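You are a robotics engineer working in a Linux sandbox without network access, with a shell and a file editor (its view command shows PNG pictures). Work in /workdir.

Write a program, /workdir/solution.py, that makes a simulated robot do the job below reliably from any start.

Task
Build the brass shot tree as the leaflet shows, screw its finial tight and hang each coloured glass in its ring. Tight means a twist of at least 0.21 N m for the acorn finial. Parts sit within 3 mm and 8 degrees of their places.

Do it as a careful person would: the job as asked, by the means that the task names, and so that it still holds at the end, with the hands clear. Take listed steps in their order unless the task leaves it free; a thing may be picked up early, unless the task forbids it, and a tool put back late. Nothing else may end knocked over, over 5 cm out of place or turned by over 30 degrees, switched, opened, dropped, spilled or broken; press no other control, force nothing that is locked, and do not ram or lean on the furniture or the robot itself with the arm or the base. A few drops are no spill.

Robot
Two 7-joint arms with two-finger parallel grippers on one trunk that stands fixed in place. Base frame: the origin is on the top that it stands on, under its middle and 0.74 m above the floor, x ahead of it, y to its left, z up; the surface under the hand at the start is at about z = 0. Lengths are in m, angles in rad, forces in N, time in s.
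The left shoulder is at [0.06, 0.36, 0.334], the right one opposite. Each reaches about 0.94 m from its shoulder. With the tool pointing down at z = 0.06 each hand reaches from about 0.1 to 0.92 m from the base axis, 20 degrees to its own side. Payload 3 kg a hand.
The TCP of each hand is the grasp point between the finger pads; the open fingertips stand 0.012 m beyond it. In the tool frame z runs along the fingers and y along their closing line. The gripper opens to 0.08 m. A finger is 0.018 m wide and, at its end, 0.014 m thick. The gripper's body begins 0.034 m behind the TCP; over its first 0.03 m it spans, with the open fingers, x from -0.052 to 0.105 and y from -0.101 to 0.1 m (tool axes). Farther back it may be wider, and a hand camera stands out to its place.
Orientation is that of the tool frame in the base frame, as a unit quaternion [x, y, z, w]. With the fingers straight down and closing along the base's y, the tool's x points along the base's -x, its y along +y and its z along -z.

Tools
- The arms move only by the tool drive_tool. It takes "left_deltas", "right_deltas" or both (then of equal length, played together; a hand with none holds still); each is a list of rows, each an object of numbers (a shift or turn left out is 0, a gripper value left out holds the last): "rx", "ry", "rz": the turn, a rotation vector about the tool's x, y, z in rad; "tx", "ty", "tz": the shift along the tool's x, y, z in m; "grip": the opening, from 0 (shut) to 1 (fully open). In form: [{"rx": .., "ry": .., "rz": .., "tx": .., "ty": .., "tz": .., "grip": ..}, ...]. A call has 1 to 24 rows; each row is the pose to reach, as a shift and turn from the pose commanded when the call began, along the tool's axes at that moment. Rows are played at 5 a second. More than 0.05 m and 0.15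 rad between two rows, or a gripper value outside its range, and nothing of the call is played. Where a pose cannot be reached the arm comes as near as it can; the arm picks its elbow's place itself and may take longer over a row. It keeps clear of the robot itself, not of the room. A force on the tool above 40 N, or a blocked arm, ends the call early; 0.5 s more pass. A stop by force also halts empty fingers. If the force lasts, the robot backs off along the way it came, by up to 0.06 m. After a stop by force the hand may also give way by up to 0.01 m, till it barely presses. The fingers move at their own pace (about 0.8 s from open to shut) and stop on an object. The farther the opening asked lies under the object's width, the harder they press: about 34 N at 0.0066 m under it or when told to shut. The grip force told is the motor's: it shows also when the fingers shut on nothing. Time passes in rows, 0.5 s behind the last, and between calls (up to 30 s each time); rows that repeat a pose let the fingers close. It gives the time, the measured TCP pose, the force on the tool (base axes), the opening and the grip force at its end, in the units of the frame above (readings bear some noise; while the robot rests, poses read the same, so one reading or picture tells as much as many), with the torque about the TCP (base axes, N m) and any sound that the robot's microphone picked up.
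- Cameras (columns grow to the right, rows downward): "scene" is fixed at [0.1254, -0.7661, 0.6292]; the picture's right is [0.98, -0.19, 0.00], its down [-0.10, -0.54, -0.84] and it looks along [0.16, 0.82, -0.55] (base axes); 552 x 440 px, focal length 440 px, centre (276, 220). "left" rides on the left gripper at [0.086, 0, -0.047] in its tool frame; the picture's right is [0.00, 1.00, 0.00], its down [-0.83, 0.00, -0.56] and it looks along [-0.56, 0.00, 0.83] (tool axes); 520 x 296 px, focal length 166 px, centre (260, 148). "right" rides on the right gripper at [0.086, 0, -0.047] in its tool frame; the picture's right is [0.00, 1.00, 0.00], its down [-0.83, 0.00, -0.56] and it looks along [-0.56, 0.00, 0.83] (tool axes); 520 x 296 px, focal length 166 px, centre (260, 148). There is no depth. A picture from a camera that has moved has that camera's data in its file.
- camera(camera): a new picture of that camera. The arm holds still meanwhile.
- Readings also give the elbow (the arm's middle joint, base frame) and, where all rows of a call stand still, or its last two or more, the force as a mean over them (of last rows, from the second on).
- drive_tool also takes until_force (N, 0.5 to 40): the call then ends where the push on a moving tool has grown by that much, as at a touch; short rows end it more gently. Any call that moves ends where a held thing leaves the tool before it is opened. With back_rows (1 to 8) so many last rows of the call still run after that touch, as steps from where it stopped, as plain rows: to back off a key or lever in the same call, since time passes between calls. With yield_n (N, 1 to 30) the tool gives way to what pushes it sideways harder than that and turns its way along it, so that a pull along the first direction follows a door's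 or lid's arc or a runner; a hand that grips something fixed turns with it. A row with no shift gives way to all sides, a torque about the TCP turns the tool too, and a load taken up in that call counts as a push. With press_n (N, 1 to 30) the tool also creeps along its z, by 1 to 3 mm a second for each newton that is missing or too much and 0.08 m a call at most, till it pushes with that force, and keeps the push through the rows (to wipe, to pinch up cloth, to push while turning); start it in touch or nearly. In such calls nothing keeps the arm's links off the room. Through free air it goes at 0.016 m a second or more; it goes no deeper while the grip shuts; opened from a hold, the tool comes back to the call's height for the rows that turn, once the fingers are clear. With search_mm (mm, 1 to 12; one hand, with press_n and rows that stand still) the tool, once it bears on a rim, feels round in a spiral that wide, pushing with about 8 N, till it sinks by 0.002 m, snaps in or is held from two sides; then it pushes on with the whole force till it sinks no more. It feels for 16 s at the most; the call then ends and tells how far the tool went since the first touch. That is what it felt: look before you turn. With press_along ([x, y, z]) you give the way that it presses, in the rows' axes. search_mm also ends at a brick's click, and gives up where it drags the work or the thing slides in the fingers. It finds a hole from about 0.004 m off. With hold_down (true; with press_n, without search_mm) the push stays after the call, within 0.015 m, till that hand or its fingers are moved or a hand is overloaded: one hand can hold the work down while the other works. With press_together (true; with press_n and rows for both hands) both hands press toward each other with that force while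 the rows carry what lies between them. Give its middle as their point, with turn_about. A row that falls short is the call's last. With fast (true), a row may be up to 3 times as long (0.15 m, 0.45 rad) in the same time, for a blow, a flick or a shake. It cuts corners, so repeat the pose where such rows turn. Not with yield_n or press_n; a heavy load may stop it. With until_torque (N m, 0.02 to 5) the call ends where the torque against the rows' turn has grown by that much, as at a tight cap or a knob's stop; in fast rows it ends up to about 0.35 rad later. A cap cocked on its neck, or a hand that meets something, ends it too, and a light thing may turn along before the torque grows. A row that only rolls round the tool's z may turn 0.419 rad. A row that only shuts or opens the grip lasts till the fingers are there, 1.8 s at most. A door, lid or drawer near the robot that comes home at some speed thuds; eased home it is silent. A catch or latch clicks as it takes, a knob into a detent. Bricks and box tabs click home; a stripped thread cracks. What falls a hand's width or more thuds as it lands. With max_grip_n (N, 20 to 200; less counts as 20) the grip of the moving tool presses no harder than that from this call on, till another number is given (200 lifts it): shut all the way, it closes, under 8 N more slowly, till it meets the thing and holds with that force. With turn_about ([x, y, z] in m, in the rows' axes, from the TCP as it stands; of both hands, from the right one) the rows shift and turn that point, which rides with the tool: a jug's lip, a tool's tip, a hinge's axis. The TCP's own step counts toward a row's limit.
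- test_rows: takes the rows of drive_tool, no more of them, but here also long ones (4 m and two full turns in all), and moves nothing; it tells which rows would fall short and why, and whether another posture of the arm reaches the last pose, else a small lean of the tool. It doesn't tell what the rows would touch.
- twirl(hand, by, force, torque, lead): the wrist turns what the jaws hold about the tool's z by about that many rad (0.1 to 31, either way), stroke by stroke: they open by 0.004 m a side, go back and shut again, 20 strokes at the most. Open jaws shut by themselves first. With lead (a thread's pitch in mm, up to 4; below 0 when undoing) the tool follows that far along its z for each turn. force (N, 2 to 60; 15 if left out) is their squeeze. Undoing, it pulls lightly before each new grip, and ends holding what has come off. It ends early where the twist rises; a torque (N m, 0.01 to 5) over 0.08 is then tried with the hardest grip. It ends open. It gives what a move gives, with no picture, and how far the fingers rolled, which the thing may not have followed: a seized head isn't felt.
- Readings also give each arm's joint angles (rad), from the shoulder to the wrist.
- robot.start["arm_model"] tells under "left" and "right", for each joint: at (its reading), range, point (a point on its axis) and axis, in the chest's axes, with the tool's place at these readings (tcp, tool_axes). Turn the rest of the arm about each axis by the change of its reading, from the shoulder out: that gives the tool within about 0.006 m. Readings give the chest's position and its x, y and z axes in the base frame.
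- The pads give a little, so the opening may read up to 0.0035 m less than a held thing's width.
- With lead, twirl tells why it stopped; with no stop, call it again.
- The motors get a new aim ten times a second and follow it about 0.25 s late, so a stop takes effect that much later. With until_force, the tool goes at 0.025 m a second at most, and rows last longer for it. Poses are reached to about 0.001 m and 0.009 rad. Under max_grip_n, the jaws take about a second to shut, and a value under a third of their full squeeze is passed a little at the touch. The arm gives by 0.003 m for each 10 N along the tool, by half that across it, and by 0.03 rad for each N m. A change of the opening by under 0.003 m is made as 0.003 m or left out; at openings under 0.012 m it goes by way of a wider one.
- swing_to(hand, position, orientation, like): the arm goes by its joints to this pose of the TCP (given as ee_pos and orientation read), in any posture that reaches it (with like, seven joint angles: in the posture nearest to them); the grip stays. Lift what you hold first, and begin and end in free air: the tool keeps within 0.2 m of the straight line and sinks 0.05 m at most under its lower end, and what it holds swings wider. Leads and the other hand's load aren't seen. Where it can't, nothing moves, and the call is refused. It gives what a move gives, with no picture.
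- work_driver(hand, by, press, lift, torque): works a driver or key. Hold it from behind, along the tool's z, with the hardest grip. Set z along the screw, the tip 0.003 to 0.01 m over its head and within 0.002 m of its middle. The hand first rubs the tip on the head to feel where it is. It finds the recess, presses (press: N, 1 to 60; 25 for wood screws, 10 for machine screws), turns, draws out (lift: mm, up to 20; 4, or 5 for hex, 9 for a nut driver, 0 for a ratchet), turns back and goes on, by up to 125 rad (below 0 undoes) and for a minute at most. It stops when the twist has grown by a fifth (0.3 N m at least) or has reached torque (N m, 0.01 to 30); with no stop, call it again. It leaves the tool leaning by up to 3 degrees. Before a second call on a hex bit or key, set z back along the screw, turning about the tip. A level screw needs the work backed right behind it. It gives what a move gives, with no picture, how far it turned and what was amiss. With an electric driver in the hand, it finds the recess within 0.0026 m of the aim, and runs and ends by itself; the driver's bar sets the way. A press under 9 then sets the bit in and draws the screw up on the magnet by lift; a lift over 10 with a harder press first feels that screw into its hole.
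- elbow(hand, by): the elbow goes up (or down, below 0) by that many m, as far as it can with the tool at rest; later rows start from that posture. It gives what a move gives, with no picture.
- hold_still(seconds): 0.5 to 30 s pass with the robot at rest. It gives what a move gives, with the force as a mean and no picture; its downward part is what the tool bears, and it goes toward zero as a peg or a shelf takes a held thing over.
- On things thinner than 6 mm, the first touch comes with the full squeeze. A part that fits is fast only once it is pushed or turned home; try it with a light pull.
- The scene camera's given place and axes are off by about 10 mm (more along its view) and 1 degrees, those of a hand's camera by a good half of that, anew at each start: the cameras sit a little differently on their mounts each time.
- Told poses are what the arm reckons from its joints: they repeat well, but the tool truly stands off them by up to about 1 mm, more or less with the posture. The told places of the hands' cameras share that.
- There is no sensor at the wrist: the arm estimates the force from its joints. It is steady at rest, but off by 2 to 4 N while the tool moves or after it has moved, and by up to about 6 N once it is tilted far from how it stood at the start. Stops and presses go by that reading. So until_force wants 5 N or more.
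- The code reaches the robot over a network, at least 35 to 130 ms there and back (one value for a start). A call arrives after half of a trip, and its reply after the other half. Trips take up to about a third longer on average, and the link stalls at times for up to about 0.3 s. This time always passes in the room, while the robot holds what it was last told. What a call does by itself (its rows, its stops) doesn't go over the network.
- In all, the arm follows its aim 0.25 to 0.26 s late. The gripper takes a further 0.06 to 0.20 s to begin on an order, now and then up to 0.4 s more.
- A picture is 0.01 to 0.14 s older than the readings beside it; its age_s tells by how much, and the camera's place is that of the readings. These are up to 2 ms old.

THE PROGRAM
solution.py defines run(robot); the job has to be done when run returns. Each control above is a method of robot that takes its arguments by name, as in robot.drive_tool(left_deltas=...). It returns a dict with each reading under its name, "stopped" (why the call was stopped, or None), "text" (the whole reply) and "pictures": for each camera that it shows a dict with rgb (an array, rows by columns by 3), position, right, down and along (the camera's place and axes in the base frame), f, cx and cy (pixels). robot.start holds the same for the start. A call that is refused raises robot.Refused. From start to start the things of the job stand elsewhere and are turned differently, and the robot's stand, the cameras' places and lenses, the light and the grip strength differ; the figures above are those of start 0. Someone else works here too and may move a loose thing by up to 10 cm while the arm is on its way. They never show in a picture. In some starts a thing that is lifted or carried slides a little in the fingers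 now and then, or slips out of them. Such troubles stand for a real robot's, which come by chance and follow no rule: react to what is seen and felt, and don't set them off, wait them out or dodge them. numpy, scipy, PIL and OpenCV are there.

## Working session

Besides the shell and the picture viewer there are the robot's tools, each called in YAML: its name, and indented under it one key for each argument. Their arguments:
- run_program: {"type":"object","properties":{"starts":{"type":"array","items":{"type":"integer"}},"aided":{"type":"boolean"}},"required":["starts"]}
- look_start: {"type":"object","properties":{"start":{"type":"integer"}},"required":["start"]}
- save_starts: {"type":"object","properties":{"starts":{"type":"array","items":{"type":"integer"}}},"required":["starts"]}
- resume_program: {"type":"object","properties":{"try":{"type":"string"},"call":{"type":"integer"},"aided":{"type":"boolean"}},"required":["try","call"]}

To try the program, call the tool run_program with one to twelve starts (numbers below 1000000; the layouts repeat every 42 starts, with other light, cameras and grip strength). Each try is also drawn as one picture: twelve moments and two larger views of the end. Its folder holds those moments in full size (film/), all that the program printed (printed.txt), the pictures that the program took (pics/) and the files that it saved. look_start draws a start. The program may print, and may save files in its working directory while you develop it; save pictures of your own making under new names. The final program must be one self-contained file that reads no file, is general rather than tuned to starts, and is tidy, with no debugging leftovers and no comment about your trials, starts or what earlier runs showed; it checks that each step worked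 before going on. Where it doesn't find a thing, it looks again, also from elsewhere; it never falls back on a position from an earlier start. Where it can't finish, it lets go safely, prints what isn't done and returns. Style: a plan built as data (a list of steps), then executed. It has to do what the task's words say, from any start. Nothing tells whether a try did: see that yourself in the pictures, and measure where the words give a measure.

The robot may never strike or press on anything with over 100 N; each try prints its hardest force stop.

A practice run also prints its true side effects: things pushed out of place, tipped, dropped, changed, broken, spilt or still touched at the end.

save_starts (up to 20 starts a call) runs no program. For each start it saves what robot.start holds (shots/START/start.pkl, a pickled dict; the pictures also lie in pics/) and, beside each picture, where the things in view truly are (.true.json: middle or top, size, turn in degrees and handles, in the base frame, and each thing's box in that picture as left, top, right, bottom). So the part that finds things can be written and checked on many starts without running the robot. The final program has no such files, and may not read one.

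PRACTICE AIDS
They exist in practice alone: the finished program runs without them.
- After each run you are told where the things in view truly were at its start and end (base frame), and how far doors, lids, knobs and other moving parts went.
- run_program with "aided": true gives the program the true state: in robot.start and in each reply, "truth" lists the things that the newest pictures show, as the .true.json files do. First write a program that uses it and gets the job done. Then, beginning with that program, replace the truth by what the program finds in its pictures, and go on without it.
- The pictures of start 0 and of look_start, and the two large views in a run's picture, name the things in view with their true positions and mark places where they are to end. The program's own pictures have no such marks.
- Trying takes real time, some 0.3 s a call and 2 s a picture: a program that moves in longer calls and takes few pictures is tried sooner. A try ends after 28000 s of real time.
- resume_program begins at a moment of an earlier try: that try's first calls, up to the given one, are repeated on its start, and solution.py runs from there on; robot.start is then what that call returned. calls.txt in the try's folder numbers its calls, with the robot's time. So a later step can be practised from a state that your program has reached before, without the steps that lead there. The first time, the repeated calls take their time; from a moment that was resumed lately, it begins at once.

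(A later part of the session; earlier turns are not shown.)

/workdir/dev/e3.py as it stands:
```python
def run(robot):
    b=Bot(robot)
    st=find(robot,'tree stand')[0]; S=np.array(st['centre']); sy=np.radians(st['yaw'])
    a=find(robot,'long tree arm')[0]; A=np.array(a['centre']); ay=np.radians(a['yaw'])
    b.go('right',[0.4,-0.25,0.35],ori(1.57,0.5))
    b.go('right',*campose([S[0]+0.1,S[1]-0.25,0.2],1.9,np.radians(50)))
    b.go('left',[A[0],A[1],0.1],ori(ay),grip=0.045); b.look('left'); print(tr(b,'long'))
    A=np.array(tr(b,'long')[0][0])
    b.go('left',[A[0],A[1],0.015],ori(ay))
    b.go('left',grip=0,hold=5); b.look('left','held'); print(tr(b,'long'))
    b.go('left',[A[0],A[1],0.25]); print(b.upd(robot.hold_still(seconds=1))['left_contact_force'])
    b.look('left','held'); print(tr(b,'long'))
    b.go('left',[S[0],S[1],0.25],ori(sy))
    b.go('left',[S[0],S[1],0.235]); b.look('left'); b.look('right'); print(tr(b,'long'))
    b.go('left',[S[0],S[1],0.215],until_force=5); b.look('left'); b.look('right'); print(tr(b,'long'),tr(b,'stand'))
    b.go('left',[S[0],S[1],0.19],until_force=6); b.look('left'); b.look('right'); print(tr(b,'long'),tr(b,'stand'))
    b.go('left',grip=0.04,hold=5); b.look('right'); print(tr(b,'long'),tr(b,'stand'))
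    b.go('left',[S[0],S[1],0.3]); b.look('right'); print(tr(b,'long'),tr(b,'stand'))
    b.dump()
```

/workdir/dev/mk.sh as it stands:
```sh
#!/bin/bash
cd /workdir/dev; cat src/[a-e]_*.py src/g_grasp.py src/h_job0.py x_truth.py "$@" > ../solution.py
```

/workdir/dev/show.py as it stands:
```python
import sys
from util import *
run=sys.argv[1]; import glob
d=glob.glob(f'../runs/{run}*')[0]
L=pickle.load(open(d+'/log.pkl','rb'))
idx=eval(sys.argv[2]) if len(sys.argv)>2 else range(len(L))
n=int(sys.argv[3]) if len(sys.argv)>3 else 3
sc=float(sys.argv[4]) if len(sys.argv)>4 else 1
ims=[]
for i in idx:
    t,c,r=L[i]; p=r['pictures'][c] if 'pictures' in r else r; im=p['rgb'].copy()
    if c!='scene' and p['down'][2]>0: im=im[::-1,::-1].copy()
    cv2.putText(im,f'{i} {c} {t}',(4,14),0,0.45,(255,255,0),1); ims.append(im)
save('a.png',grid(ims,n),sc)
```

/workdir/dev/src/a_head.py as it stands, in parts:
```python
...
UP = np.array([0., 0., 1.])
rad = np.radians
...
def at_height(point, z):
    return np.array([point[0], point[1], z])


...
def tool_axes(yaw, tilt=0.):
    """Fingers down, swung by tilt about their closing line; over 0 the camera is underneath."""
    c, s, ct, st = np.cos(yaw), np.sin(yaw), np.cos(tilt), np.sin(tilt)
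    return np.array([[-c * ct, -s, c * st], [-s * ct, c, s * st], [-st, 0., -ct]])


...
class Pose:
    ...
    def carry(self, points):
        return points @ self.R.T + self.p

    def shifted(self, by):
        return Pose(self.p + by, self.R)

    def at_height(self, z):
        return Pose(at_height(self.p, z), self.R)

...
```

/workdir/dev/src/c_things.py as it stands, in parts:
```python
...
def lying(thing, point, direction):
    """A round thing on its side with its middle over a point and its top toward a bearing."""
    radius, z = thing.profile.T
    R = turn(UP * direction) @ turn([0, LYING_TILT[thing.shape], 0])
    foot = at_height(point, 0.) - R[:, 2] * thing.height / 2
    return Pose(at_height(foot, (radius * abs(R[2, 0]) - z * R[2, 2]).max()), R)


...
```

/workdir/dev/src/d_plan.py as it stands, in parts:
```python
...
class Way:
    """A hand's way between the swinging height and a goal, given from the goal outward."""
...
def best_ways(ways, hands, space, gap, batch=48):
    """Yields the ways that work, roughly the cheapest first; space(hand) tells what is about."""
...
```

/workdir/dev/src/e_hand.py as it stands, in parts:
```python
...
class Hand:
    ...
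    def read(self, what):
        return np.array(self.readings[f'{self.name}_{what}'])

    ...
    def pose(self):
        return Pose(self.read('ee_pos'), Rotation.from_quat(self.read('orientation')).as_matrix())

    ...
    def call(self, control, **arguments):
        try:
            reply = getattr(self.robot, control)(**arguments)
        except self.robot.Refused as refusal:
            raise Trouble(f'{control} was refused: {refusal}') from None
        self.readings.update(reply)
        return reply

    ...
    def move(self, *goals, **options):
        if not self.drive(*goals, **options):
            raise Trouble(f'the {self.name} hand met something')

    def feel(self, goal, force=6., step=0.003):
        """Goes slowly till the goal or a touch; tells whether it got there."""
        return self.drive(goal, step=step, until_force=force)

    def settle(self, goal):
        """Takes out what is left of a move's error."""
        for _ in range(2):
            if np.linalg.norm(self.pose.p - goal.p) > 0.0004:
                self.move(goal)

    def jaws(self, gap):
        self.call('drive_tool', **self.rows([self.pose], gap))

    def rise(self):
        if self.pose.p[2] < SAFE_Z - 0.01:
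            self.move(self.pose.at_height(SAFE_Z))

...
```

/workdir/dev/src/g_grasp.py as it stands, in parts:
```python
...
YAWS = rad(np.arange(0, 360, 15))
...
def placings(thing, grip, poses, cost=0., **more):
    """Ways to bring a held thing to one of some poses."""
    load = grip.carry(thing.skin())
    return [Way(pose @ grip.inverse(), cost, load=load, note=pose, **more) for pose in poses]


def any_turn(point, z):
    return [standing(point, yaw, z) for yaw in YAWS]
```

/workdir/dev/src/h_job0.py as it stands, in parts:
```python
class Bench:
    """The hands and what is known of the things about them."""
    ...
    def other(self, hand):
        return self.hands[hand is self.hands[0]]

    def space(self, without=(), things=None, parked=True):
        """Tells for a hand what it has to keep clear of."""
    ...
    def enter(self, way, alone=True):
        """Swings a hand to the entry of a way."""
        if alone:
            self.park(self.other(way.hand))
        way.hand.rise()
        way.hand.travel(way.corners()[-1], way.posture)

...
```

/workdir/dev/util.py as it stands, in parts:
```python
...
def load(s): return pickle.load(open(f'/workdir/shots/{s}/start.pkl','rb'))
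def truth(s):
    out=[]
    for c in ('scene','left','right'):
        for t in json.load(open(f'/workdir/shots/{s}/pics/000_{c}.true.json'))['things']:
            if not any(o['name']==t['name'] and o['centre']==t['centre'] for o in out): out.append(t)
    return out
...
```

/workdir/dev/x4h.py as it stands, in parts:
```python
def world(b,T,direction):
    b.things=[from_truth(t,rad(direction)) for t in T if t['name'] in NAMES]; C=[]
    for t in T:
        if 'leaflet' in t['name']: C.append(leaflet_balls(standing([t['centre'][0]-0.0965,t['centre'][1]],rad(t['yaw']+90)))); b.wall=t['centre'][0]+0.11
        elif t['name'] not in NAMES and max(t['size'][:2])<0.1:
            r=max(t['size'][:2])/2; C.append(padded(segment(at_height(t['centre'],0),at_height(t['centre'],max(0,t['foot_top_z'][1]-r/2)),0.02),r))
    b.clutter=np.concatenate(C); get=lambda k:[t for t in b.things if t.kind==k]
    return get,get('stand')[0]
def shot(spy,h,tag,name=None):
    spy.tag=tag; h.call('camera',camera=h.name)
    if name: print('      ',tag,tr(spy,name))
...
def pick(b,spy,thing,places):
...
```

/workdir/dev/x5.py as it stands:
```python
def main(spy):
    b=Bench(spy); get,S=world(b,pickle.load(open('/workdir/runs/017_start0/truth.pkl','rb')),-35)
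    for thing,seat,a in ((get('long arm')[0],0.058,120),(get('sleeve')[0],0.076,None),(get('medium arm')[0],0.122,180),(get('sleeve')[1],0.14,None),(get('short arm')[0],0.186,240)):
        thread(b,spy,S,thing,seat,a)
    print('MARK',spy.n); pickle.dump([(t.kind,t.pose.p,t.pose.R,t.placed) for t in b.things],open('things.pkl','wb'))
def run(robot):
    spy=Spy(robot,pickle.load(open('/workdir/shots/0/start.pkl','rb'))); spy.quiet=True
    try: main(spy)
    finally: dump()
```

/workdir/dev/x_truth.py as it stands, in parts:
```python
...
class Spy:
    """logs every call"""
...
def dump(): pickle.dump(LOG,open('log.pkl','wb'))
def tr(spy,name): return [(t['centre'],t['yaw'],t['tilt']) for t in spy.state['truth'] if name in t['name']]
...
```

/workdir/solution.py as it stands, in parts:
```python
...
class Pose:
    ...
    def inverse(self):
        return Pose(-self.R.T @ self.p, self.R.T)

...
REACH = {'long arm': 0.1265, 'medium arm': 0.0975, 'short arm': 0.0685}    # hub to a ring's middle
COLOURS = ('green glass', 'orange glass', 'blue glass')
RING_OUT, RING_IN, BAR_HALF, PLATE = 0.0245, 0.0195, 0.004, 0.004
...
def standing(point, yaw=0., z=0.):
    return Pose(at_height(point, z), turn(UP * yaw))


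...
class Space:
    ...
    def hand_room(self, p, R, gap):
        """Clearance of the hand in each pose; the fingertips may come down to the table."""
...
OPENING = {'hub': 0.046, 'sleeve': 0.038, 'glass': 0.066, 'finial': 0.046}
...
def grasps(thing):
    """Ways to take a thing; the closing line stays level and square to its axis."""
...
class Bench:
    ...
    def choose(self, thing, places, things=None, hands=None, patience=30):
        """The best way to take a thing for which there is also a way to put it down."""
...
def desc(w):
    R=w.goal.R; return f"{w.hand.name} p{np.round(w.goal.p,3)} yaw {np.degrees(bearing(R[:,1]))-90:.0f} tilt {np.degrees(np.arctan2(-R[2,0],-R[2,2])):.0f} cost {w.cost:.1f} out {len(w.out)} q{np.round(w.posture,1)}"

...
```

resume_program:
  try: "017_start0"
  call: 44
  aided: true

```text
start 0: the program ran to its end; ended at 220 s after 121 calls; force stops 0; side effects: none; picture: runs/020_start0/film.png
truly, at the start (base frame, m): tree stand middle [0.285, 0.044, 0.108], turned -88.0 degrees; long tree arm middle [0.319, 0.171, 0.009], turned 4.0 degrees; spacer sleeve middle [0.227, -0.261, 0.023], turned -113.0 degrees; green shooter glass middle [0.371, -0.264, 0.029], turned 120.0 degrees; green shooter glass middle [0.419, -0.045, 0.029], turned 44.0 degrees; medium tree arm middle [0.342, 0.261, 0.009], turned -4.0 degrees; spacer sleeve middle [0.131, -0.1, 0.023], turned 7.0 degrees; orange shooter glass middle [0.194, -0.185, 0.029], turned 144.0 degrees; orange shooter glass middle [0.294, -0.09, 0.029], turned 90.0 degrees; short tree arm middle [0.318, 0.366, 0.009], turned -11.0 degrees; blue shooter glass middle [0.367, -0.181, 0.029], turned 99.0 degrees; blue shooter glass middle [0.444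, 0.042, 0.029], turned -43.0 degrees; acorn finial middle [0.291, -0.274, 0.012], turned -30.0 degrees; shot tree leaflet middle [0.618, -0.205, 0.133], turned -90.0 degrees; red dasher bottle middle [0.415, -0.375, 0.05], turned -90.0 degrees; small rye bottle middle [0.44, -0.465, 0.07], turned -90.0 degrees
truly, at the end (base frame, m): tree stand middle [0.285, 0.044, 0.108], turned -88.0 degrees; long tree arm middle [0.285, 0.044, 0.067], turned 31.0 degrees; spacer sleeve middle [0.285, 0.044, 0.099], turned -105.0 degrees; green shooter glass middle [0.371, -0.264, 0.029], turned 120.0 degrees; green shooter glass middle [0.419, -0.045, 0.029], turned 44.0 degrees; medium tree arm middle [0.285, 0.044, 0.131], turned -88.0 degrees; spacer sleeve middle [0.285, 0.044, 0.163], turned 31.0 degrees; orange shooter glass middle [0.194, -0.185, 0.029], turned 144.0 degrees; orange shooter glass middle [0.294, -0.09, 0.029], turned 90.0 degrees; short tree arm middle [0.285, 0.044, 0.195], turned -28.0 degrees; blue shooter glass middle [0.367, -0.181, 0.029], turned 99.0 degrees; blue shooter glass middle [0.444, 0.042, 0.029], turned -43.0 degrees; acorn finial middle [0.292, -0.271, 0.012], turned 21.0 degrees; copper stirring spoon middle [0.187, -0.727, 0.021], turned -90.0 degrees; bar board middle [0.33, -0.73, 0.022], turned -90.0 degrees; spoon holder middle [0.187, -0.72, 0.013], turned -90.0 degrees
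ht p[0.319 0.171 0.017] yaw 34 tilt -12 cost 1.9 out 0 q[ 1.1  0.2 -0.   1.7  0.1  1.4  0.5] 
   right p[0.285 0.044 0.188] yaw 62 tilt -12 cost 0.6 out 0 q[ 0.7 -0.2  0.3  2.2  0.   1.3 -0.1]
       lifted long arm [([0.319, 0.17, 0.344], 3.0, 0)]
       expect [0.31890895 0.17041659 0.34390153]
       above long arm [([0.285, 0.044, 0.237], 32.0, 1)]
    [22] drive right [0.285, 0.0434, 0.1885] F[-0.4, -1.2, 1.3] g0.0458 t89.2 heard: thud
       after long arm [([0.285, 0.044, 0.067], 31.0, 0)]
choose sleeve 0.59 s
   left p[ 0.227 -0.261  0.043] yaw -150 tilt 12 cost 4.9 out 0 q[ 0.7  0.3  0.6  1.7  0.   1.1 -1.3] 
   left p[0.285 0.044 0.188] yaw -142 tilt 12 cost 0.8 out 0 q[ 0.6 -0.5  0.3  2.5  0.4  1.2 -1.8]
       lifted sleeve [([0.226, -0.262, 0.329], -113.0, 0), ([0.131, -0.1, 0.023], 7.0, 0)]
       expect [ 0.22662796 -0.26139409  0.32950087]
       above sleeve [([0.285, 0.044, 0.251], -105.0, 0), ([0.131, -0.1, 0.023], 7.0, 0)]
       after sleeve [([0.285, 0.044, 0.099], -105.0, 0), ([0.131, -0.1, 0.023], 7.0, 0)]
choose medium arm 0.5 s
   right p[0.342 0.261 0.015] yaw -214 tilt 0 cost 1.2 out 0 q[ 1.1  0.4  0.1  1.5 -0.   1.3 -1.4] 
   right p[0.285 0.044 0.188] yaw 62 tilt -0 cost 0.7 out 0 q[ 0.7 -0.3  0.4  2.3  0.1  1.1 -0.1]
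       lifted medium arm [([0.342, 0.259, 0.344], -4.0, 0)]
       expect [0.34139654 0.25898872 0.34360079]
       above medium arm [([0.285, 0.044, 0.238], -88.0, 0)]
       after medium arm [([0.285, 0.044, 0.131], -88.0, 0)]
choose sleeve 0.41 s
   left p[ 0.131 -0.1    0.043] yaw -90 tilt 0 cost 1.1 out 0 q[ 1.3 -0.3  0.1  2.3  0.   1.1 -0.2] 
   left p[0.285 0.044 0.188] yaw -67 tilt -0 cost 0.7 out 0 q[ 0.9 -0.5  0.1  2.5  0.   1.1 -0.3]
       lifted sleeve [([0.285, 0.044, 0.099], -105.0, 0), ([0.131, -0.098, 0.331], 7.0, 0)]
       expect [ 0.13065674 -0.09831307  0.33089927]
       above sleeve [([0.285, 0.044, 0.099], -105.0, 0), ([0.285, 0.045, 0.251], 30.0, 0)]
       after sleeve [([0.285, 0.044, 0.099], -105.0, 0), ([0.285, 0.044, 0.163], 31.0, 0)]
choose short arm 0.38 s
   left p[0.318 0.366 0.018] yaw 4 tilt -24 cost 6.4 out 0 q[-0.  -0.7 -0.   2.6  0.   1.6  0. ] 
   left p[0.285 0.044 0.205] yaw -13 tilt -24 cost 0.6 out 0 q[ 0.6 -0.3  0.3  2.3  0.3  1.5  0.5]
       lifted short arm [([0.317, 0.366, 0.341], -11.0, 0)]
       expect [0.31658801 0.36673194 0.34110197]
       above short arm [([0.285, 0.043, 0.237], -28.0, 0)]
       after short arm [([0.285, 0.044, 0.195], -28.0, 0)]
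MARK 121
```

```bash
cd /workdir/dev; cat > /tmp/q.py <<'E'
import pickle,numpy as np
for run in ('017_start0','020_start0','017_start7','017_start11','017_start34'):
    L=pickle.load(open(f'/workdir/runs/{run}/log.pkl','rb')); last=None
    for i,(t,c,s) in enumerate(L):
        tt=[(x['centre'],x['yaw'],x['tilt']) for x in s['truth'] if 'finial' in x['name']]
        if tt and tt!=last: print(run,i,t,s['clock'],tt); last=tt
E
python3 /tmp/q.py
```

```text
017_start0 0 survey 4.9 [([0.291, -0.274, 0.012], -30.0, 103)]
020_start0 0 entry long arm 67.0 [([0.291, -0.274, 0.012], -30.0, 103)]
020_start0 12 lifted sleeve 111.2 [([0.292, -0.271, 0.012], 21.0, 101)]
017_start7 0 survey 6.2 [([0.142, -0.097, 0.012], 151.0, 101)]
017_start11 0 survey 6.7 [([0.29, -0.132, 0.012], 142.0, 101)]
017_start34 0 survey 7.0 [([0.486, 0.265, 0.012], 175.0, 101)]
```

```bash
cd /workdir/dev; python3 show.py 020_start0 "range(8,14)" 3 1
```

```text
(no output)
```

View /workdir/v/a.png

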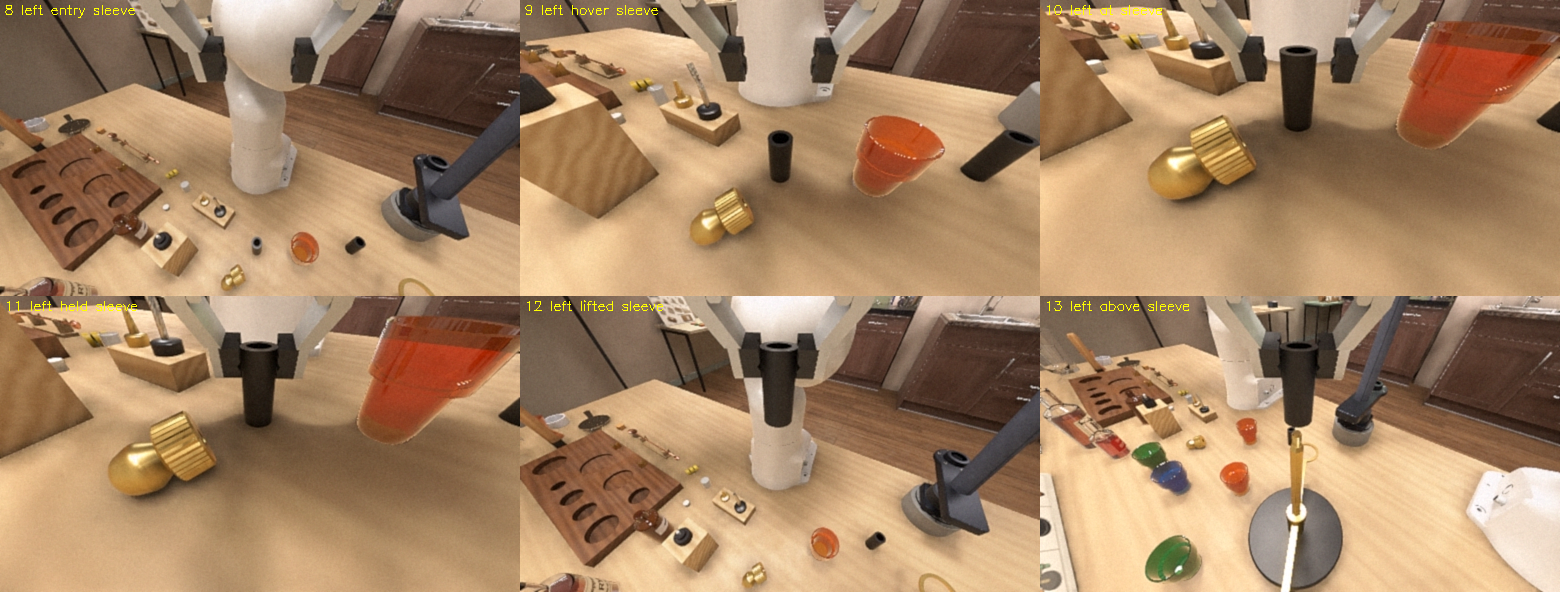

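```bash
cd /workdir/dev; tail -2 ../runs/020_start0/calls.txt; cat > x6.py <<'E'
def restore(b,run):
    get,S=world(b,pickle.load(open('/workdir/runs/017_start0/truth.pkl','rb')),-35)
    for t,(k,p,R,pl) in zip(b.things,pickle.load(open(f'/workdir/runs/{run}/things.pkl','rb'))): t.pose=Pose(p,R); t.placed=pl
    return get,S
def main(spy):
    b=Bench(spy); get,S=restore(b,'020_start0'); F=get('finial')[0]; F.pose=lying(F,[0.292,-0.271],rad(-38))
    def places(h,grip):
        ways=[replace(w,load=None) for w in placings(F,grip,any_turn(S.pose.p,0.209))]
        return next(best_ways(ways,[h],b.space([F]),0.04),None)
    h,grip=pick(b,spy,F,places); put=places(h,grip); b.enter(put); top=put.goal.shifted((0.224-put.note.p[2])*UP)
    h.move(top); h.settle(top); shot(spy,h,'above finial','finial'); print('MARK',spy.n); spy.quiet=False
    o=b.other(h)
    ok=h.feel(put.goal.shifted(-0.004*UP),step=0.001); shot(spy,h,'on finial','finial'); print(h.pose.carry(grip.p))
    h.jaws(0.04); shot(spy,h,'open finial','finial'); h.call('hold_still',seconds=2.); shot(spy,h,'open finial','finial'); h.rise(); shot(spy,h,'after finial','finial'); print('MARK',spy.n)
def run(robot):
    spy=Spy(robot,pickle.load(open('/workdir/shots/0/start.pkl','rb'))); spy.quiet=True
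    try: main(spy)
    finally: dump()
E
./mk.sh x4h.py x6.py
```

```text
164 219.4 s drive_tool
165 219.5 s camera
```

resume_program:
  try: "020_start0"
  call: 165
  aided: true

```text
start 0: the program crashed; ended at 220 s after 0 calls; force stops 0; side effects: none; picture: runs/021_start0/film.png
truly, at the start (base frame, m): tree stand middle [0.285, 0.044, 0.108], turned -88.0 degrees; long tree arm middle [0.319, 0.171, 0.009], turned 4.0 degrees; spacer sleeve middle [0.227, -0.261, 0.023], turned -113.0 degrees; green shooter glass middle [0.371, -0.264, 0.029], turned 120.0 degrees; green shooter glass middle [0.419, -0.045, 0.029], turned 44.0 degrees; medium tree arm middle [0.342, 0.261, 0.009], turned -4.0 degrees; spacer sleeve middle [0.131, -0.1, 0.023], turned 7.0 degrees; orange shooter glass middle [0.194, -0.185, 0.029], turned 144.0 degrees; orange shooter glass middle [0.294, -0.09, 0.029], turned 90.0 degrees; short tree arm middle [0.318, 0.366, 0.009], turned -11.0 degrees; blue shooter glass middle [0.367, -0.181, 0.029], turned 99.0 degrees; blue shooter glass middle [0.444, 0.042, 0.029], turned -43.0 degrees; acorn finial middle [0.291, -0.274, 0.012], turned -30.0 degrees; shot tree leaflet middle [0.618, -0.205, 0.133], turned -90.0 degrees; red dasher bottle middle [0.415, -0.375, 0.05], turned -90.0 degrees; small rye bottle middle [0.44, -0.465, 0.07], turned -90.0 degrees
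truly, at the end (base frame, m): tree stand middle [0.285, 0.044, 0.108], turned -88.0 degrees; long tree arm middle [0.285, 0.044, 0.067], turned 31.0 degrees; spacer sleeve middle [0.285, 0.044, 0.099], turned -105.0 degrees; green shooter glass middle [0.371, -0.264, 0.029], turned 120.0 degrees; green shooter glass middle [0.419, -0.045, 0.029], turned 44.0 degrees; medium tree arm middle [0.285, 0.044, 0.131], turned -88.0 degrees; spacer sleeve middle [0.285, 0.043, 0.163], turned 46.0 degrees; orange shooter glass middle [0.194, -0.185, 0.029], turned 144.0 degrees; orange shooter glass middle [0.294, -0.09, 0.029], turned 90.0 degrees; short tree arm middle [0.285, 0.043, 0.195], turned -28.0 degrees; blue shooter glass middle [0.367, -0.181, 0.029], turned 99.0 degrees; blue shooter glass middle [0.444, 0.042, 0.029], turned -43.0 degrees; acorn finial middle [0.292, -0.271, 0.012], turned 21.0 degrees; copper stirring spoon middle [0.187, -0.727, 0.021], turned -90.0 degrees; bar board middle [0.33, -0.73, 0.022], turned -90.0 degrees; spoon holder middle [0.187, -0.72, 0.013], turned -90.0 degrees
Traceback (most recent call last):
  File "solution.py", line 736, in run
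    try: main(spy)
         ~~~~^^^^^
  File "solution.py", line 729, in main
    h,grip=pick(b,spy,F,places); put=places(h,grip); b.enter(put); top=put.goal.shifted((0.224-put.note.p[2])*UP)
           ~~~~^^^^^^^^^^^^^^^^
  File "solution.py", line 691, in pick
    t=time.time(); c,way,put=b.choose(thing,places,hands=[b.hands[0]] if thing.kind=='short arm' else None); print('choose',thing.kind,round(time.time()-t,2),'s\n  ',desc(way),'\n  ',desc(put))
                                                                                                                                                                      ~~~~^^^^^
  File "solution.py", line 672, in desc
    R=w.goal.R; return f"{w.hand.name} p{np.round(w.goal.p,3)} yaw {np.degrees(bearing(R[:,1]))-90:.0f} tilt {np.degrees(np.arctan2(-R[2,0],-R[2,2])):.0f} cost {w.cost:.1f} out {len(w.out)} q{np.round(w.posture,1)}"
      ^^^^^^
AttributeError: 'NoneType' object has no attribute 'goal'
```

```bash
cd /workdir/dev; python3 - <<'E'
s=open('x6.py').read()
s=s.replace("""    h,grip=pick(b,spy,F,places); put""","""    spot=lying(F,[0.4,0.3],rad(90))
    def aside(h,grip): return next(best_ways(placings(F,grip,[spot]),[h],b.space([F]),0.046),None)
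    h,grip=pick(b,spy,F,aside); put=aside(h,grip); b.enter(put); h.move(put.goal.shifted(0.02*UP)); h.feel(put.goal); h.jaws(0.046); shot(spy,h,'put finial','finial'); h.rise(); F.pose=spot
    h,grip=pick(b,spy,F,places); put""")
open('x6.py','w').write(s)
E
./mk.sh x4h.py x6.py
```

```text
(no output)
```

resume_program:
  try: "020_start0"
  call: 165
  aided: true

```text
start 0: the program crashed; ended at 220 s after 0 calls; force stops 0; side effects: none; picture: runs/022_start0/film.png
truly, at the start (base frame, m): tree stand middle [0.285, 0.044, 0.108], turned -88.0 degrees; long tree arm middle [0.319, 0.171, 0.009], turned 4.0 degrees; spacer sleeve middle [0.227, -0.261, 0.023], turned -113.0 degrees; green shooter glass middle [0.371, -0.264, 0.029], turned 120.0 degrees; green shooter glass middle [0.419, -0.045, 0.029], turned 44.0 degrees; medium tree arm middle [0.342, 0.261, 0.009], turned -4.0 degrees; spacer sleeve middle [0.131, -0.1, 0.023], turned 7.0 degrees; orange shooter glass middle [0.194, -0.185, 0.029], turned 144.0 degrees; orange shooter glass middle [0.294, -0.09, 0.029], turned 90.0 degrees; short tree arm middle [0.318, 0.366, 0.009], turned -11.0 degrees; blue shooter glass middle [0.367, -0.181, 0.029], turned 99.0 degrees; blue shooter glass middle [0.444, 0.042, 0.029], turned -43.0 degrees; acorn finial middle [0.291, -0.274, 0.012], turned -30.0 degrees; shot tree leaflet middle [0.618, -0.205, 0.133], turned -90.0 degrees; red dasher bottle middle [0.415, -0.375, 0.05], turned -90.0 degrees; small rye bottle middle [0.44, -0.465, 0.07], turned -90.0 degrees
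truly, at the end (base frame, m): tree stand middle [0.285, 0.044, 0.108], turned -88.0 degrees; long tree arm middle [0.285, 0.044, 0.067], turned 31.0 degrees; spacer sleeve middle [0.285, 0.044, 0.099], turned -105.0 degrees; green shooter glass middle [0.371, -0.264, 0.029], turned 120.0 degrees; green shooter glass middle [0.419, -0.045, 0.029], turned 44.0 degrees; medium tree arm middle [0.285, 0.044, 0.131], turned -88.0 degrees; spacer sleeve middle [0.285, 0.043, 0.163], turned 46.0 degrees; orange shooter glass middle [0.194, -0.185, 0.029], turned 144.0 degrees; orange shooter glass middle [0.294, -0.09, 0.029], turned 90.0 degrees; short tree arm middle [0.285, 0.043, 0.195], turned -28.0 degrees; blue shooter glass middle [0.367, -0.181, 0.029], turned 99.0 degrees; blue shooter glass middle [0.444, 0.042, 0.029], turned -43.0 degrees; acorn finial middle [0.292, -0.271, 0.012], turned 21.0 degrees; copper stirring spoon middle [0.187, -0.727, 0.021], turned -90.0 degrees; bar board middle [0.33, -0.73, 0.022], turned -90.0 degrees; spoon holder middle [0.187, -0.72, 0.013], turned -90.0 degrees
Traceback (most recent call last):
  File "solution.py", line 739, in run
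    try: main(spy)
         ~~~~^^^^^
  File "solution.py", line 731, in main
    h,grip=pick(b,spy,F,aside); put=aside(h,grip); b.enter(put); h.move(put.goal.shifted(0.02*UP)); h.feel(put.goal); h.jaws(0.046); shot(spy,h,'put finial','finial'); h.rise(); F.pose=spot
           ~~~~^^^^^^^^^^^^^^^
  File "solution.py", line 691, in pick
    t=time.time(); c,way,put=b.choose(thing,places,hands=[b.hands[0]] if thing.kind=='short arm' else None); print('choose',thing.kind,round(time.time()-t,2),'s\n  ',desc(way),'\n  ',desc(put))
                                                                                                                                                                      ~~~~^^^^^
  File "solution.py", line 672, in desc
    R=w.goal.R; return f"{w.hand.name} p{np.round(w.goal.p,3)} yaw {np.degrees(bearing(R[:,1]))-90:.0f} tilt {np.degrees(np.arctan2(-R[2,0],-R[2,2])):.0f} cost {w.cost:.1f} out {len(w.out)} q{np.round(w.posture,1)}"
      ^^^^^^
AttributeError: 'NoneType' object has no attribute 'goal'
```

```bash
cd /workdir/dev; cat > /tmp/q.py <<'E'
exec(open('/workdir/solution.py').read())
np.set_printoptions(precision=3,suppress=True,linewidth=160)
class R: start=pickle.load(open('/workdir/shots/0/start.pkl','rb'))
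b=Bench(R); get,S=restore(b,'020_start0'); F=get('finial')[0]; F.pose=lying(F,[0.292,-0.271],rad(-38))
G=grasps(F); sp=b.space([F])(b.hands[0])
room=sp.hand_room(np.array([w.goal.p for w in G]),np.array([w.goal.R for w in G]),0.046)
for w,r in zip(G,room):
    if not w.out: print(np.degrees(w.note).round(),w.goal.p,round(r,4))
print(len(list(best_ways(G,b.hands,b.space([F]),0.046))))
E
python3 /tmp/q.py
```

```text
[-48.   0.] [ 0.283 -0.264  0.017] -0.025
[-48. 180.] [ 0.283 -0.264  0.017] -0.001
[-42.   0.] [ 0.283 -0.264  0.017] -0.0191
[-42. 180.] [ 0.283 -0.264  0.017] -0.001
[-36.   0.] [ 0.283 -0.264  0.017] -0.0089
[-36. 180.] [ 0.283 -0.264  0.017] -0.001
[-30.   0.] [ 0.283 -0.264  0.017] -0.0044
[-30. 180.] [ 0.283 -0.264  0.017] -0.001
[-24.   0.] [ 0.283 -0.264  0.017] -0.001
[-24. 180.] [ 0.283 -0.264  0.017] -0.001
[-18.   0.] [ 0.283 -0.264  0.017] -0.001
[-18. 180.] [ 0.283 -0.264  0.017] -0.001
[-12.   0.] [ 0.283 -0.264  0.016] -0.001
[-12. 180.] [ 0.283 -0.264  0.016] -0.001
[-6.  0.] [ 0.283 -0.264  0.015] -0.001
[ -6. 180.] [ 0.283 -0.264  0.015] -0.001
[0. 0.] [ 0.283 -0.264  0.015] -0.001
[  0. 180.] [ 0.283 -0.264  0.015] -0.001
[6. 0.] [ 0.283 -0.264  0.015] -0.001
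[  6. 180.] [ 0.283 -0.264  0.015] -0.001
[12.  0.] [ 0.283 -0.264  0.016] -0.001
[ 12. 180.] [ 0.283 -0.264  0.016] -0.0107
[18.  0.] [ 0.283 -0.264  0.017] -0.001
[ 18. 180.] [ 0.283 -0.264  0.017] -0.012
[24.  0.] [ 0.283 -0.264  0.017] -0.001
[ 24. 180.] [ 0.283 -0.264  0.017] -0.012
0
```

```bash
cd /workdir/dev; python3 - <<'E'
s=open('x6.py').read()
a=s.index("    spot=lying"); e=s.index("    h,grip=pick(b,spy,F,places); put")
s=s[:a]+"""    def reloc(T,spots):
        def aside(h,grip): return next(best_ways(placings(T,grip,spots),[h],b.space([T]),OPENING[T.shape]),None)
        h,grip=pick(b,spy,T,aside); put=aside(h,grip); b.enter(put); h.move(put.goal.shifted(0.02*UP)); h.feel(put.goal); h.jaws(OPENING[T.shape]); shot(spy,h,'put '+T.kind,T.kind.split()[0]); h.rise(); T.pose=put.note
    reloc(get('blue glass')[0],any_turn([0.3,0.42],0.))
    if not b.choose(F,places)[1]: reloc(F,[lying(F,[0.42,0.25],rad(a)) for a in (90,)])
"""+s[e:]
open('x6.py','w').write(s)
E
./mk.sh x4h.py x6.py; cat > /tmp/q.py <<'E'
exec(open('/workdir/solution.py').read())
np.set_printoptions(precision=3,suppress=True,linewidth=160)
class R: start=pickle.load(open('/workdir/shots/0/start.pkl','rb'))
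b=Bench(R); get,S=restore(b,'020_start0'); F=get('finial')[0]; F.pose=lying(F,[0.292,-0.271],rad(-38))
get('blue glass')[0].pose=standing([0.3,0.42])
def places(h,grip):
        ways=[replace(w,load=None) for w in placings(F,grip,any_turn(S.pose.p,0.209))]
        return next(best_ways(ways,[h],b.space([F]),0.04),None)
print([desc(w) for w in best_ways(grasps(F),b.hands,b.space([F]),0.046)][:4])
c=b.choose(F,places); print(c[0])
F.pose=lying(F,[0.42,0.25],rad(90)); c=b.choose(F,places); print(c[0],desc(c[1]),desc(c[2]))
E
python3 /tmp/q.py
```

```text
['left p[ 0.283 -0.264  0.015] yaw -38 tilt -6 cost 8.2 out 0 q[1.1 0.4 0.1 1.4 0.  1.4 0.6]', 'left p[ 0.283 -0.264  0.016] yaw -38 tilt -12 cost 8.2 out 0 q[1.1 0.5 0.1 1.3 0.1 1.5 0.5]']
infTraceback (most recent call last):
  File "/tmp/q.py", line 11, in <module>
    F.pose=lying(F,[0.42,0.25],rad(90)); c=b.choose(F,places); print(c[0],desc(c[1]),desc(c[2]))
                                                                          ~~~~^^^^^^
  File "<string>", line 672, in desc
AttributeError: 'NoneType' object has no attribute 'goal'
```

```bash
cd /workdir/dev; sed -i 's/any_turn(S.pose.p,0.209)/any_turn(S.pose.p,0.214)/; s/b.space(\[F\]),0.04)/b.space([F,S]),0.04)/' x6.py /tmp/q.py; sed -i 's/put.goal.shifted(-0.004\*UP)/put.goal.shifted(-0.009*UP)/' x6.py; ./mk.sh x4h.py x6.py; python3 /tmp/q.py
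```

```text
['left p[ 0.283 -0.264  0.015] yaw -38 tilt -6 cost 8.2 out 0 q[1.1 0.4 0.1 1.4 0.  1.4 0.6]', 'left p[ 0.283 -0.264  0.016] yaw -38 tilt -12 cost 8.2 out 0 q[1.1 0.5 0.1 1.3 0.1 1.5 0.5]']
15.990550368918033
9.173056855903884 left p[0.42  0.239 0.017] yaw -90 tilt 18 cost 2.3 out 0 q[-0.1 -0.6  0.3  2.6  0.5  1.1 -1.7] left p[0.286 0.045 0.223] yaw 30 tilt -84 cost 6.9 out 0 q[ 0.5 -0.  -0.   2.4  1.   1.9  0.7]
```

resume_program:
  try: "020_start0"
  call: 165
  aided: true

```text
start 0: the program crashed; ended at 220 s after 0 calls; force stops 0; side effects: none; picture: runs/023_start0/film.png
truly, at the start (base frame, m): tree stand middle [0.285, 0.044, 0.108], turned -88.0 degrees; long tree arm middle [0.319, 0.171, 0.009], turned 4.0 degrees; spacer sleeve middle [0.227, -0.261, 0.023], turned -113.0 degrees; green shooter glass middle [0.371, -0.264, 0.029], turned 120.0 degrees; green shooter glass middle [0.419, -0.045, 0.029], turned 44.0 degrees; medium tree arm middle [0.342, 0.261, 0.009], turned -4.0 degrees; spacer sleeve middle [0.131, -0.1, 0.023], turned 7.0 degrees; orange shooter glass middle [0.194, -0.185, 0.029], turned 144.0 degrees; orange shooter glass middle [0.294, -0.09, 0.029], turned 90.0 degrees; short tree arm middle [0.318, 0.366, 0.009], turned -11.0 degrees; blue shooter glass middle [0.367, -0.181, 0.029], turned 99.0 degrees; blue shooter glass middle [0.444, 0.042, 0.029], turned -43.0 degrees; acorn finial middle [0.291, -0.274, 0.012], turned -30.0 degrees; shot tree leaflet middle [0.618, -0.205, 0.133], turned -90.0 degrees; red dasher bottle middle [0.415, -0.375, 0.05], turned -90.0 degrees; small rye bottle middle [0.44, -0.465, 0.07], turned -90.0 degrees
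truly, at the end (base frame, m): tree stand middle [0.285, 0.044, 0.108], turned -88.0 degrees; long tree arm middle [0.285, 0.044, 0.067], turned 31.0 degrees; spacer sleeve middle [0.285, 0.044, 0.099], turned -105.0 degrees; green shooter glass middle [0.371, -0.264, 0.029], turned 120.0 degrees; green shooter glass middle [0.419, -0.045, 0.029], turned 44.0 degrees; medium tree arm middle [0.285, 0.044, 0.131], turned -88.0 degrees; spacer sleeve middle [0.285, 0.043, 0.163], turned 46.0 degrees; orange shooter glass middle [0.194, -0.185, 0.029], turned 144.0 degrees; orange shooter glass middle [0.294, -0.09, 0.029], turned 90.0 degrees; short tree arm middle [0.285, 0.043, 0.195], turned -28.0 degrees; blue shooter glass middle [0.367, -0.181, 0.029], turned 99.0 degrees; blue shooter glass middle [0.444, 0.042, 0.029], turned -43.0 degrees; acorn finial middle [0.292, -0.271, 0.012], turned 21.0 degrees; copper stirring spoon middle [0.187, -0.727, 0.021], turned -90.0 degrees; bar board middle [0.33, -0.73, 0.022], turned -90.0 degrees; spoon holder middle [0.187, -0.72, 0.013], turned -90.0 degrees
Traceback (most recent call last):
  File "solution.py", line 741, in run
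    try: main(spy)
         ~~~~^^^^^
  File "solution.py", line 732, in main
    reloc(get('blue glass')[0],any_turn([0.3,0.42],0.))
    ~~~~~^^^^^^^^^^^^^^^^^^^^^^^^^^^^^^^^^^^^^^^^^^^^^^
  File "solution.py", line 731, in reloc
    h,grip=pick(b,spy,T,aside); put=aside(h,grip); b.enter(put); h.move(put.goal.shifted(0.02*UP)); h.feel(put.goal); h.jaws(OPENING[T.shape]); shot(spy,h,'put '+T.kind,T.kind.split()[0]); h.rise(); T.pose=put.note
           ~~~~^^^^^^^^^^^^^^^
  File "solution.py", line 691, in pick
    t=time.time(); c,way,put=b.choose(thing,places,hands=[b.hands[0]] if thing.kind=='short arm' else None); print('choose',thing.kind,round(time.time()-t,2),'s\n  ',desc(way),'\n  ',desc(put))
                                                                                                                                                                      ~~~~^^^^^
  File "solution.py", line 672, in desc
    R=w.goal.R; return f"{w.hand.name} p{np.round(w.goal.p,3)} yaw {np.degrees(bearing(R[:,1]))-90:.0f} tilt {np.degrees(np.arctan2(-R[2,0],-R[2,2])):.0f} cost {w.cost:.1f} out {len(w.out)} q{np.round(w.posture,1)}"
      ^^^^^^
AttributeError: 'NoneType' object has no attribute 'goal'
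```

```bash
cd /workdir/dev; cat > /tmp/q.py <<'E'
exec(open('/workdir/solution.py').read())
np.set_printoptions(precision=3,suppress=True,linewidth=160)
class R: start=pickle.load(open('/workdir/shots/0/start.pkl','rb'))
b=Bench(R); get,S=restore(b,'020_start0'); F=get('finial')[0]; F.pose=lying(F,[0.292,-0.271],rad(-38))
T=get('blue glass')[0]; print(T.pose.p)
W=list(best_ways(grasps(T),b.hands,b.space([T]),0.066)); print(len(W),[desc(w) for w in W[:3]])
for p in ([0.3,0.42],[0.42,0.3]):
  for h in b.hands:
    w=next(best_ways(placings(T,W[0].goal.inverse()@T.pose,any_turn(p,0.)),[h],b.space([T]),0.066),None); print(p,w and desc(w))
E
python3 /tmp/q.py
```

```text
[ 0.367 -0.181  0.   ]
147 ['left p[ 0.367 -0.181  0.049] yaw -105 tilt 0 cost 0.9 out 0 q[ 0.9  0.2  0.1  1.7 -0.   1.2 -0.8]', 'left p[ 0.367 -0.181  0.049] yaw -90 tilt 0 cost 0.9 out 0 q[ 0.9  0.2  0.1  1.7 -0.   1.2 -0.5]', 'left p[ 0.367 -0.181  0.049] yaw -120 tilt 0 cost 1.1 out 0 q[ 0.9  0.2  0.1  1.7 -0.   1.2 -1. ]']
[0.3, 0.42] None
[0.3, 0.42] None
[0.42, 0.3] left p[0.42  0.3   0.049] yaw -39 tilt -0 cost 1.5 out 0 q[ 0.1 -0.6  0.   2.6  0.   1.1 -0.5]
[0.42, 0.3] right p[0.42  0.3   0.049] yaw -264 tilt -0 cost 1.3 out 0 q[ 1.   0.7  0.1  0.9 -0.1  1.5 -0.6]
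```

```bash
cd /workdir/dev; sed -i 's/any_turn(\[0.3,0.42\],0.)/any_turn([0.42,0.3],0.)/' x6.py; ./mk.sh x4h.py x6.py
```

```text
(no output)
```

resume_program:
  try: "020_start0"
  call: 165
  aided: true

```text
start 0: the program ran to its end; ended at 281 s after 44 calls; force stops 0; side effects: none; picture: runs/024_start0/film.png
truly, at the start (base frame, m): tree stand middle [0.285, 0.044, 0.108], turned -88.0 degrees; long tree arm middle [0.319, 0.171, 0.009], turned 4.0 degrees; spacer sleeve middle [0.227, -0.261, 0.023], turned -113.0 degrees; green shooter glass middle [0.371, -0.264, 0.029], turned 120.0 degrees; green shooter glass middle [0.419, -0.045, 0.029], turned 44.0 degrees; medium tree arm middle [0.342, 0.261, 0.009], turned -4.0 degrees; spacer sleeve middle [0.131, -0.1, 0.023], turned 7.0 degrees; orange shooter glass middle [0.194, -0.185, 0.029], turned 144.0 degrees; orange shooter glass middle [0.294, -0.09, 0.029], turned 90.0 degrees; short tree arm middle [0.318, 0.366, 0.009], turned -11.0 degrees; blue shooter glass middle [0.367, -0.181, 0.029], turned 99.0 degrees; blue shooter glass middle [0.444, 0.042, 0.029], turned -43.0 degrees; acorn finial middle [0.291, -0.274, 0.012], turned -30.0 degrees; shot tree leaflet middle [0.618, -0.205, 0.133], turned -90.0 degrees; red dasher bottle middle [0.415, -0.375, 0.05], turned -90.0 degrees; small rye bottle middle [0.44, -0.465, 0.07], turned -90.0 degrees
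truly, at the end (base frame, m): tree stand middle [0.285, 0.044, 0.108], turned -88.0 degrees; long tree arm middle [0.285, 0.044, 0.067], turned 31.0 degrees; spacer sleeve middle [0.285, 0.044, 0.099], turned -105.0 degrees; green shooter glass middle [0.371, -0.264, 0.029], turned 120.0 degrees; green shooter glass middle [0.419, -0.045, 0.029], turned 44.0 degrees; medium tree arm middle [0.285, 0.044, 0.131], turned -88.0 degrees; spacer sleeve middle [0.285, 0.043, 0.163], turned 46.0 degrees; orange shooter glass middle [0.194, -0.185, 0.029], turned 144.0 degrees; orange shooter glass middle [0.294, -0.09, 0.029], turned 90.0 degrees; short tree arm middle [0.285, 0.044, 0.195], turned -28.0 degrees; blue shooter glass middle [0.421, 0.3, 0.029], turned 135.0 degrees; blue shooter glass middle [0.444, 0.042, 0.029], turned -43.0 degrees; acorn finial middle [0.285, 0.044, 0.232], turned 29.0 degrees; copper stirring spoon middle [0.187, -0.727, 0.021], turned -90.0 degrees; bar board middle [0.33, -0.73, 0.022], turned -90.0 degrees; spoon holder middle [0.187, -0.72, 0.013], turned -90.0 degrees
choose blue glass 1.17 s
   left p[ 0.367 -0.181  0.049] yaw -105 tilt 0 cost 0.9 out 0 q[ 0.9  0.2  0.1  1.7 -0.   1.2 -0.8] 
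   left p[0.42  0.3   0.049] yaw -39 tilt -0 cost 1.5 out 0 q[ 0.1 -0.6  0.   2.6  0.   1.1 -0.5]
       lifted blue glass [([0.367, -0.182, 0.33], 99.0, 0), ([0.444, 0.042, 0.029], -43.0, 0)]
       expect [ 0.3672 -0.1815  0.3299]
       put blue glass [([0.421, 0.3, 0.029], 135.0, 0), ([0.444, 0.042, 0.029], -43.0, 0)]
choose finial 0.28 s
   left p[ 0.283 -0.264  0.016] yaw -38 tilt -12 cost 8.2 out 0 q[1.1 0.5 0.1 1.3 0.1 1.5 0.5] 
   left p[0.286 0.045 0.223] yaw -135 tilt 90 cost 7.8 out 0 q[ 0.2 -0.1  0.2  2.5  1.3  1.9 -2.5]
       lifted finial [([0.292, -0.27, 0.346], 19.0, 102)]
       expect [ 0.29141268 -0.27010178  0.34615312]
       above finial [([0.285, 0.044, 0.246], 28.0, 0)]
MARK 36
    [37] drive left [0.2863, 0.0445, 0.2197] F[1.2, -1.1, 4.2] g0.0266 t275.4 stopped in row 16 (left hand): the force on the tool changed by as much as was asked; the commanded pose now lies on the row's line, as far along as the tool got
    [38] pic 12 left on finial
       on finial [([0.285, 0.044, 0.232], 29.0, 0)]
[0.28542936 0.0440831  0.21093549]
    [39] drive left [0.2863, 0.0446, 0.2197] F[1.0, -1.3, 4.1] g0.0397 t276.5
    [40] pic 13 left open finial
       open finial [([0.285, 0.044, 0.232], 29.0, 0)]
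    [41] hold_ right [0.2596, -0.7397, 0.4038] F[0.6, -0.3, -0.9] g0.0458 t279.3
    [42] pic 14 left open finial
       open finial [([0.285, 0.044, 0.232], 29.0, 0)]
    [43] drive left [0.2861, 0.044, 0.3505] F[0.2, -0.9, 1.9] g0.0397 t280.8
    [44] pic 15 left after finial
       after finial [([0.285, 0.044, 0.232], 29.0, 0)]
MARK 44
```

```bash
cd /workdir/dev; python3 show.py 024_start0 "[2,3,5,8,9,10,11,12,13]" 3 1;  tail -1 ../runs/024_start0/calls.txt
```

```text
209 281.1 s camera
```

View /workdir/v/a.png

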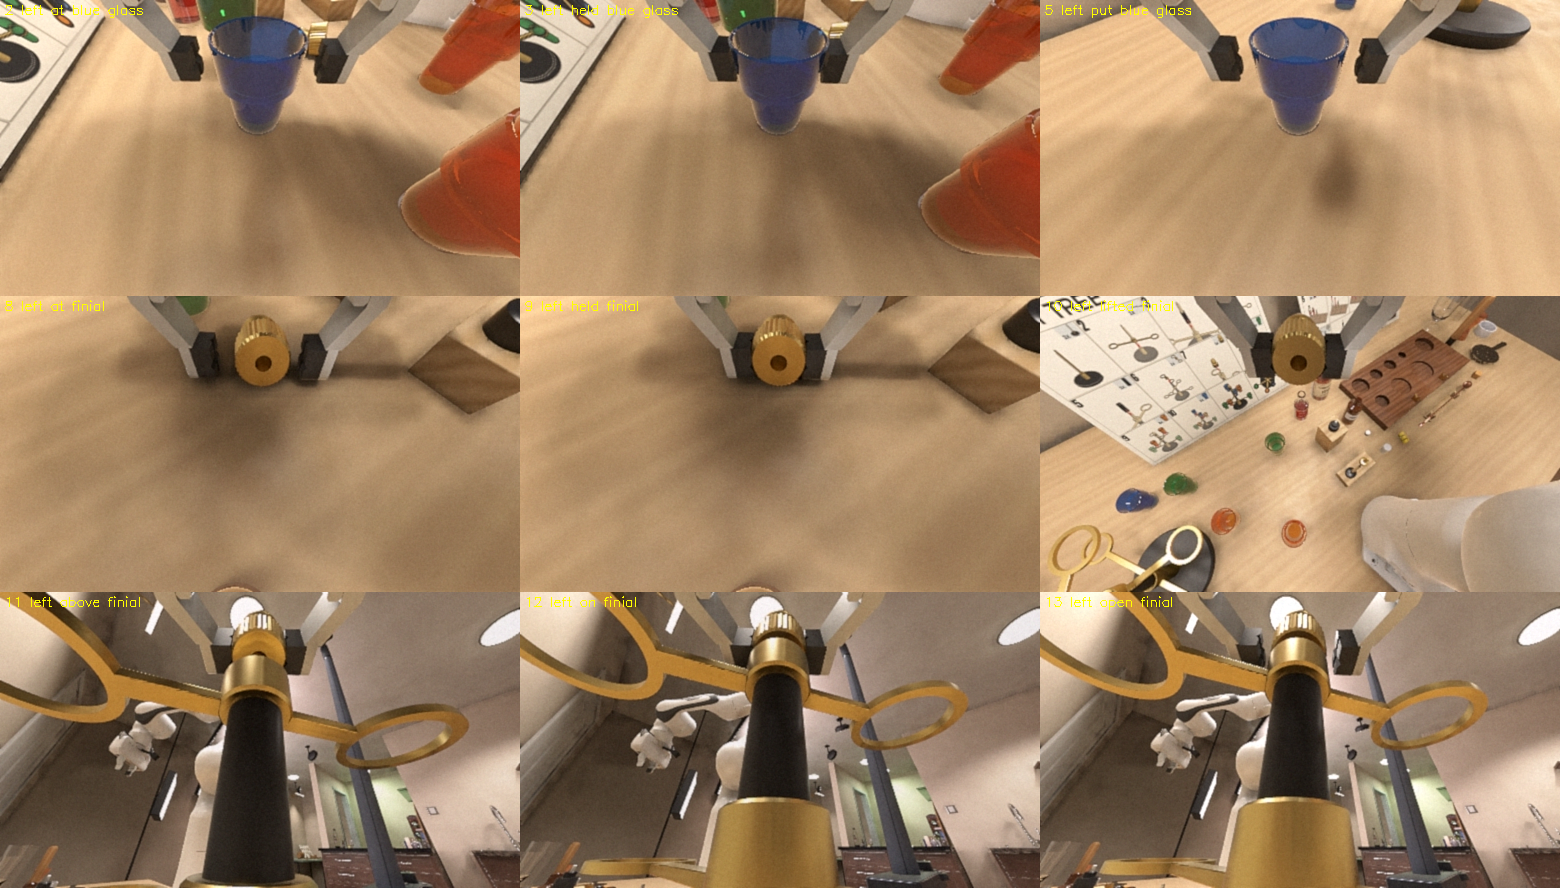

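```bash
cd /workdir/dev; cat > x7.py <<'E'
def restore(b,run):
    get,S=world(b,pickle.load(open('/workdir/runs/017_start0/truth.pkl','rb')),-35)
    for t,(k,p,R,pl) in zip(b.things,pickle.load(open(f'/workdir/runs/{run}/things.pkl','rb'))): t.pose=Pose(p,R); t.placed=pl
    return get,S
def main(spy):
    b=Bench(spy); get,S=restore(b,'020_start0'); F=get('finial')[0]; F.pose=standing(S.pose.p,0,0.2115); get('blue glass')[0].pose=standing([0.421,0.3])
    ways=[Way(Pose(at_height(S.pose.p,0.2265),tool_axes(y))) for y in YAWS]
    w=next(best_ways(ways,[b.hands[0]],b.space([F,S]),0.046)); print(desc(w)); h=w.hand; h.jaws(0.046); b.enter(w); h.move(w.goal.shifted(0.035*UP)); shot(spy,h,'over','finial')
    h.feel(w.goal); h.settle(w.goal); shot(spy,h,'at','finial'); spy.quiet=False; print('MARK',spy.n)
    for k in range(3):
        r=h.call('twirl',hand=h.name,by=31.,force=15.,torque=0.26,lead=1.5); print(r['text'][-600:],{k:v for k,v in r.items() if not k.startswith(('left','right','chest','text','truth'))}, h.read('torque'))
        shot(spy,h,'twirled','finial'); print(tr(spy,'stand'),tr(spy,'short'))
        if 'no stop' not in r['text'] and k: break
def run(robot):
    spy=Spy(robot,pickle.load(open('/workdir/shots/0/start.pkl','rb'))); spy.quiet=True
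    try: main(spy)
    finally: dump()
E
./mk.sh x4h.py x7.py
```

```text
(no output)
```

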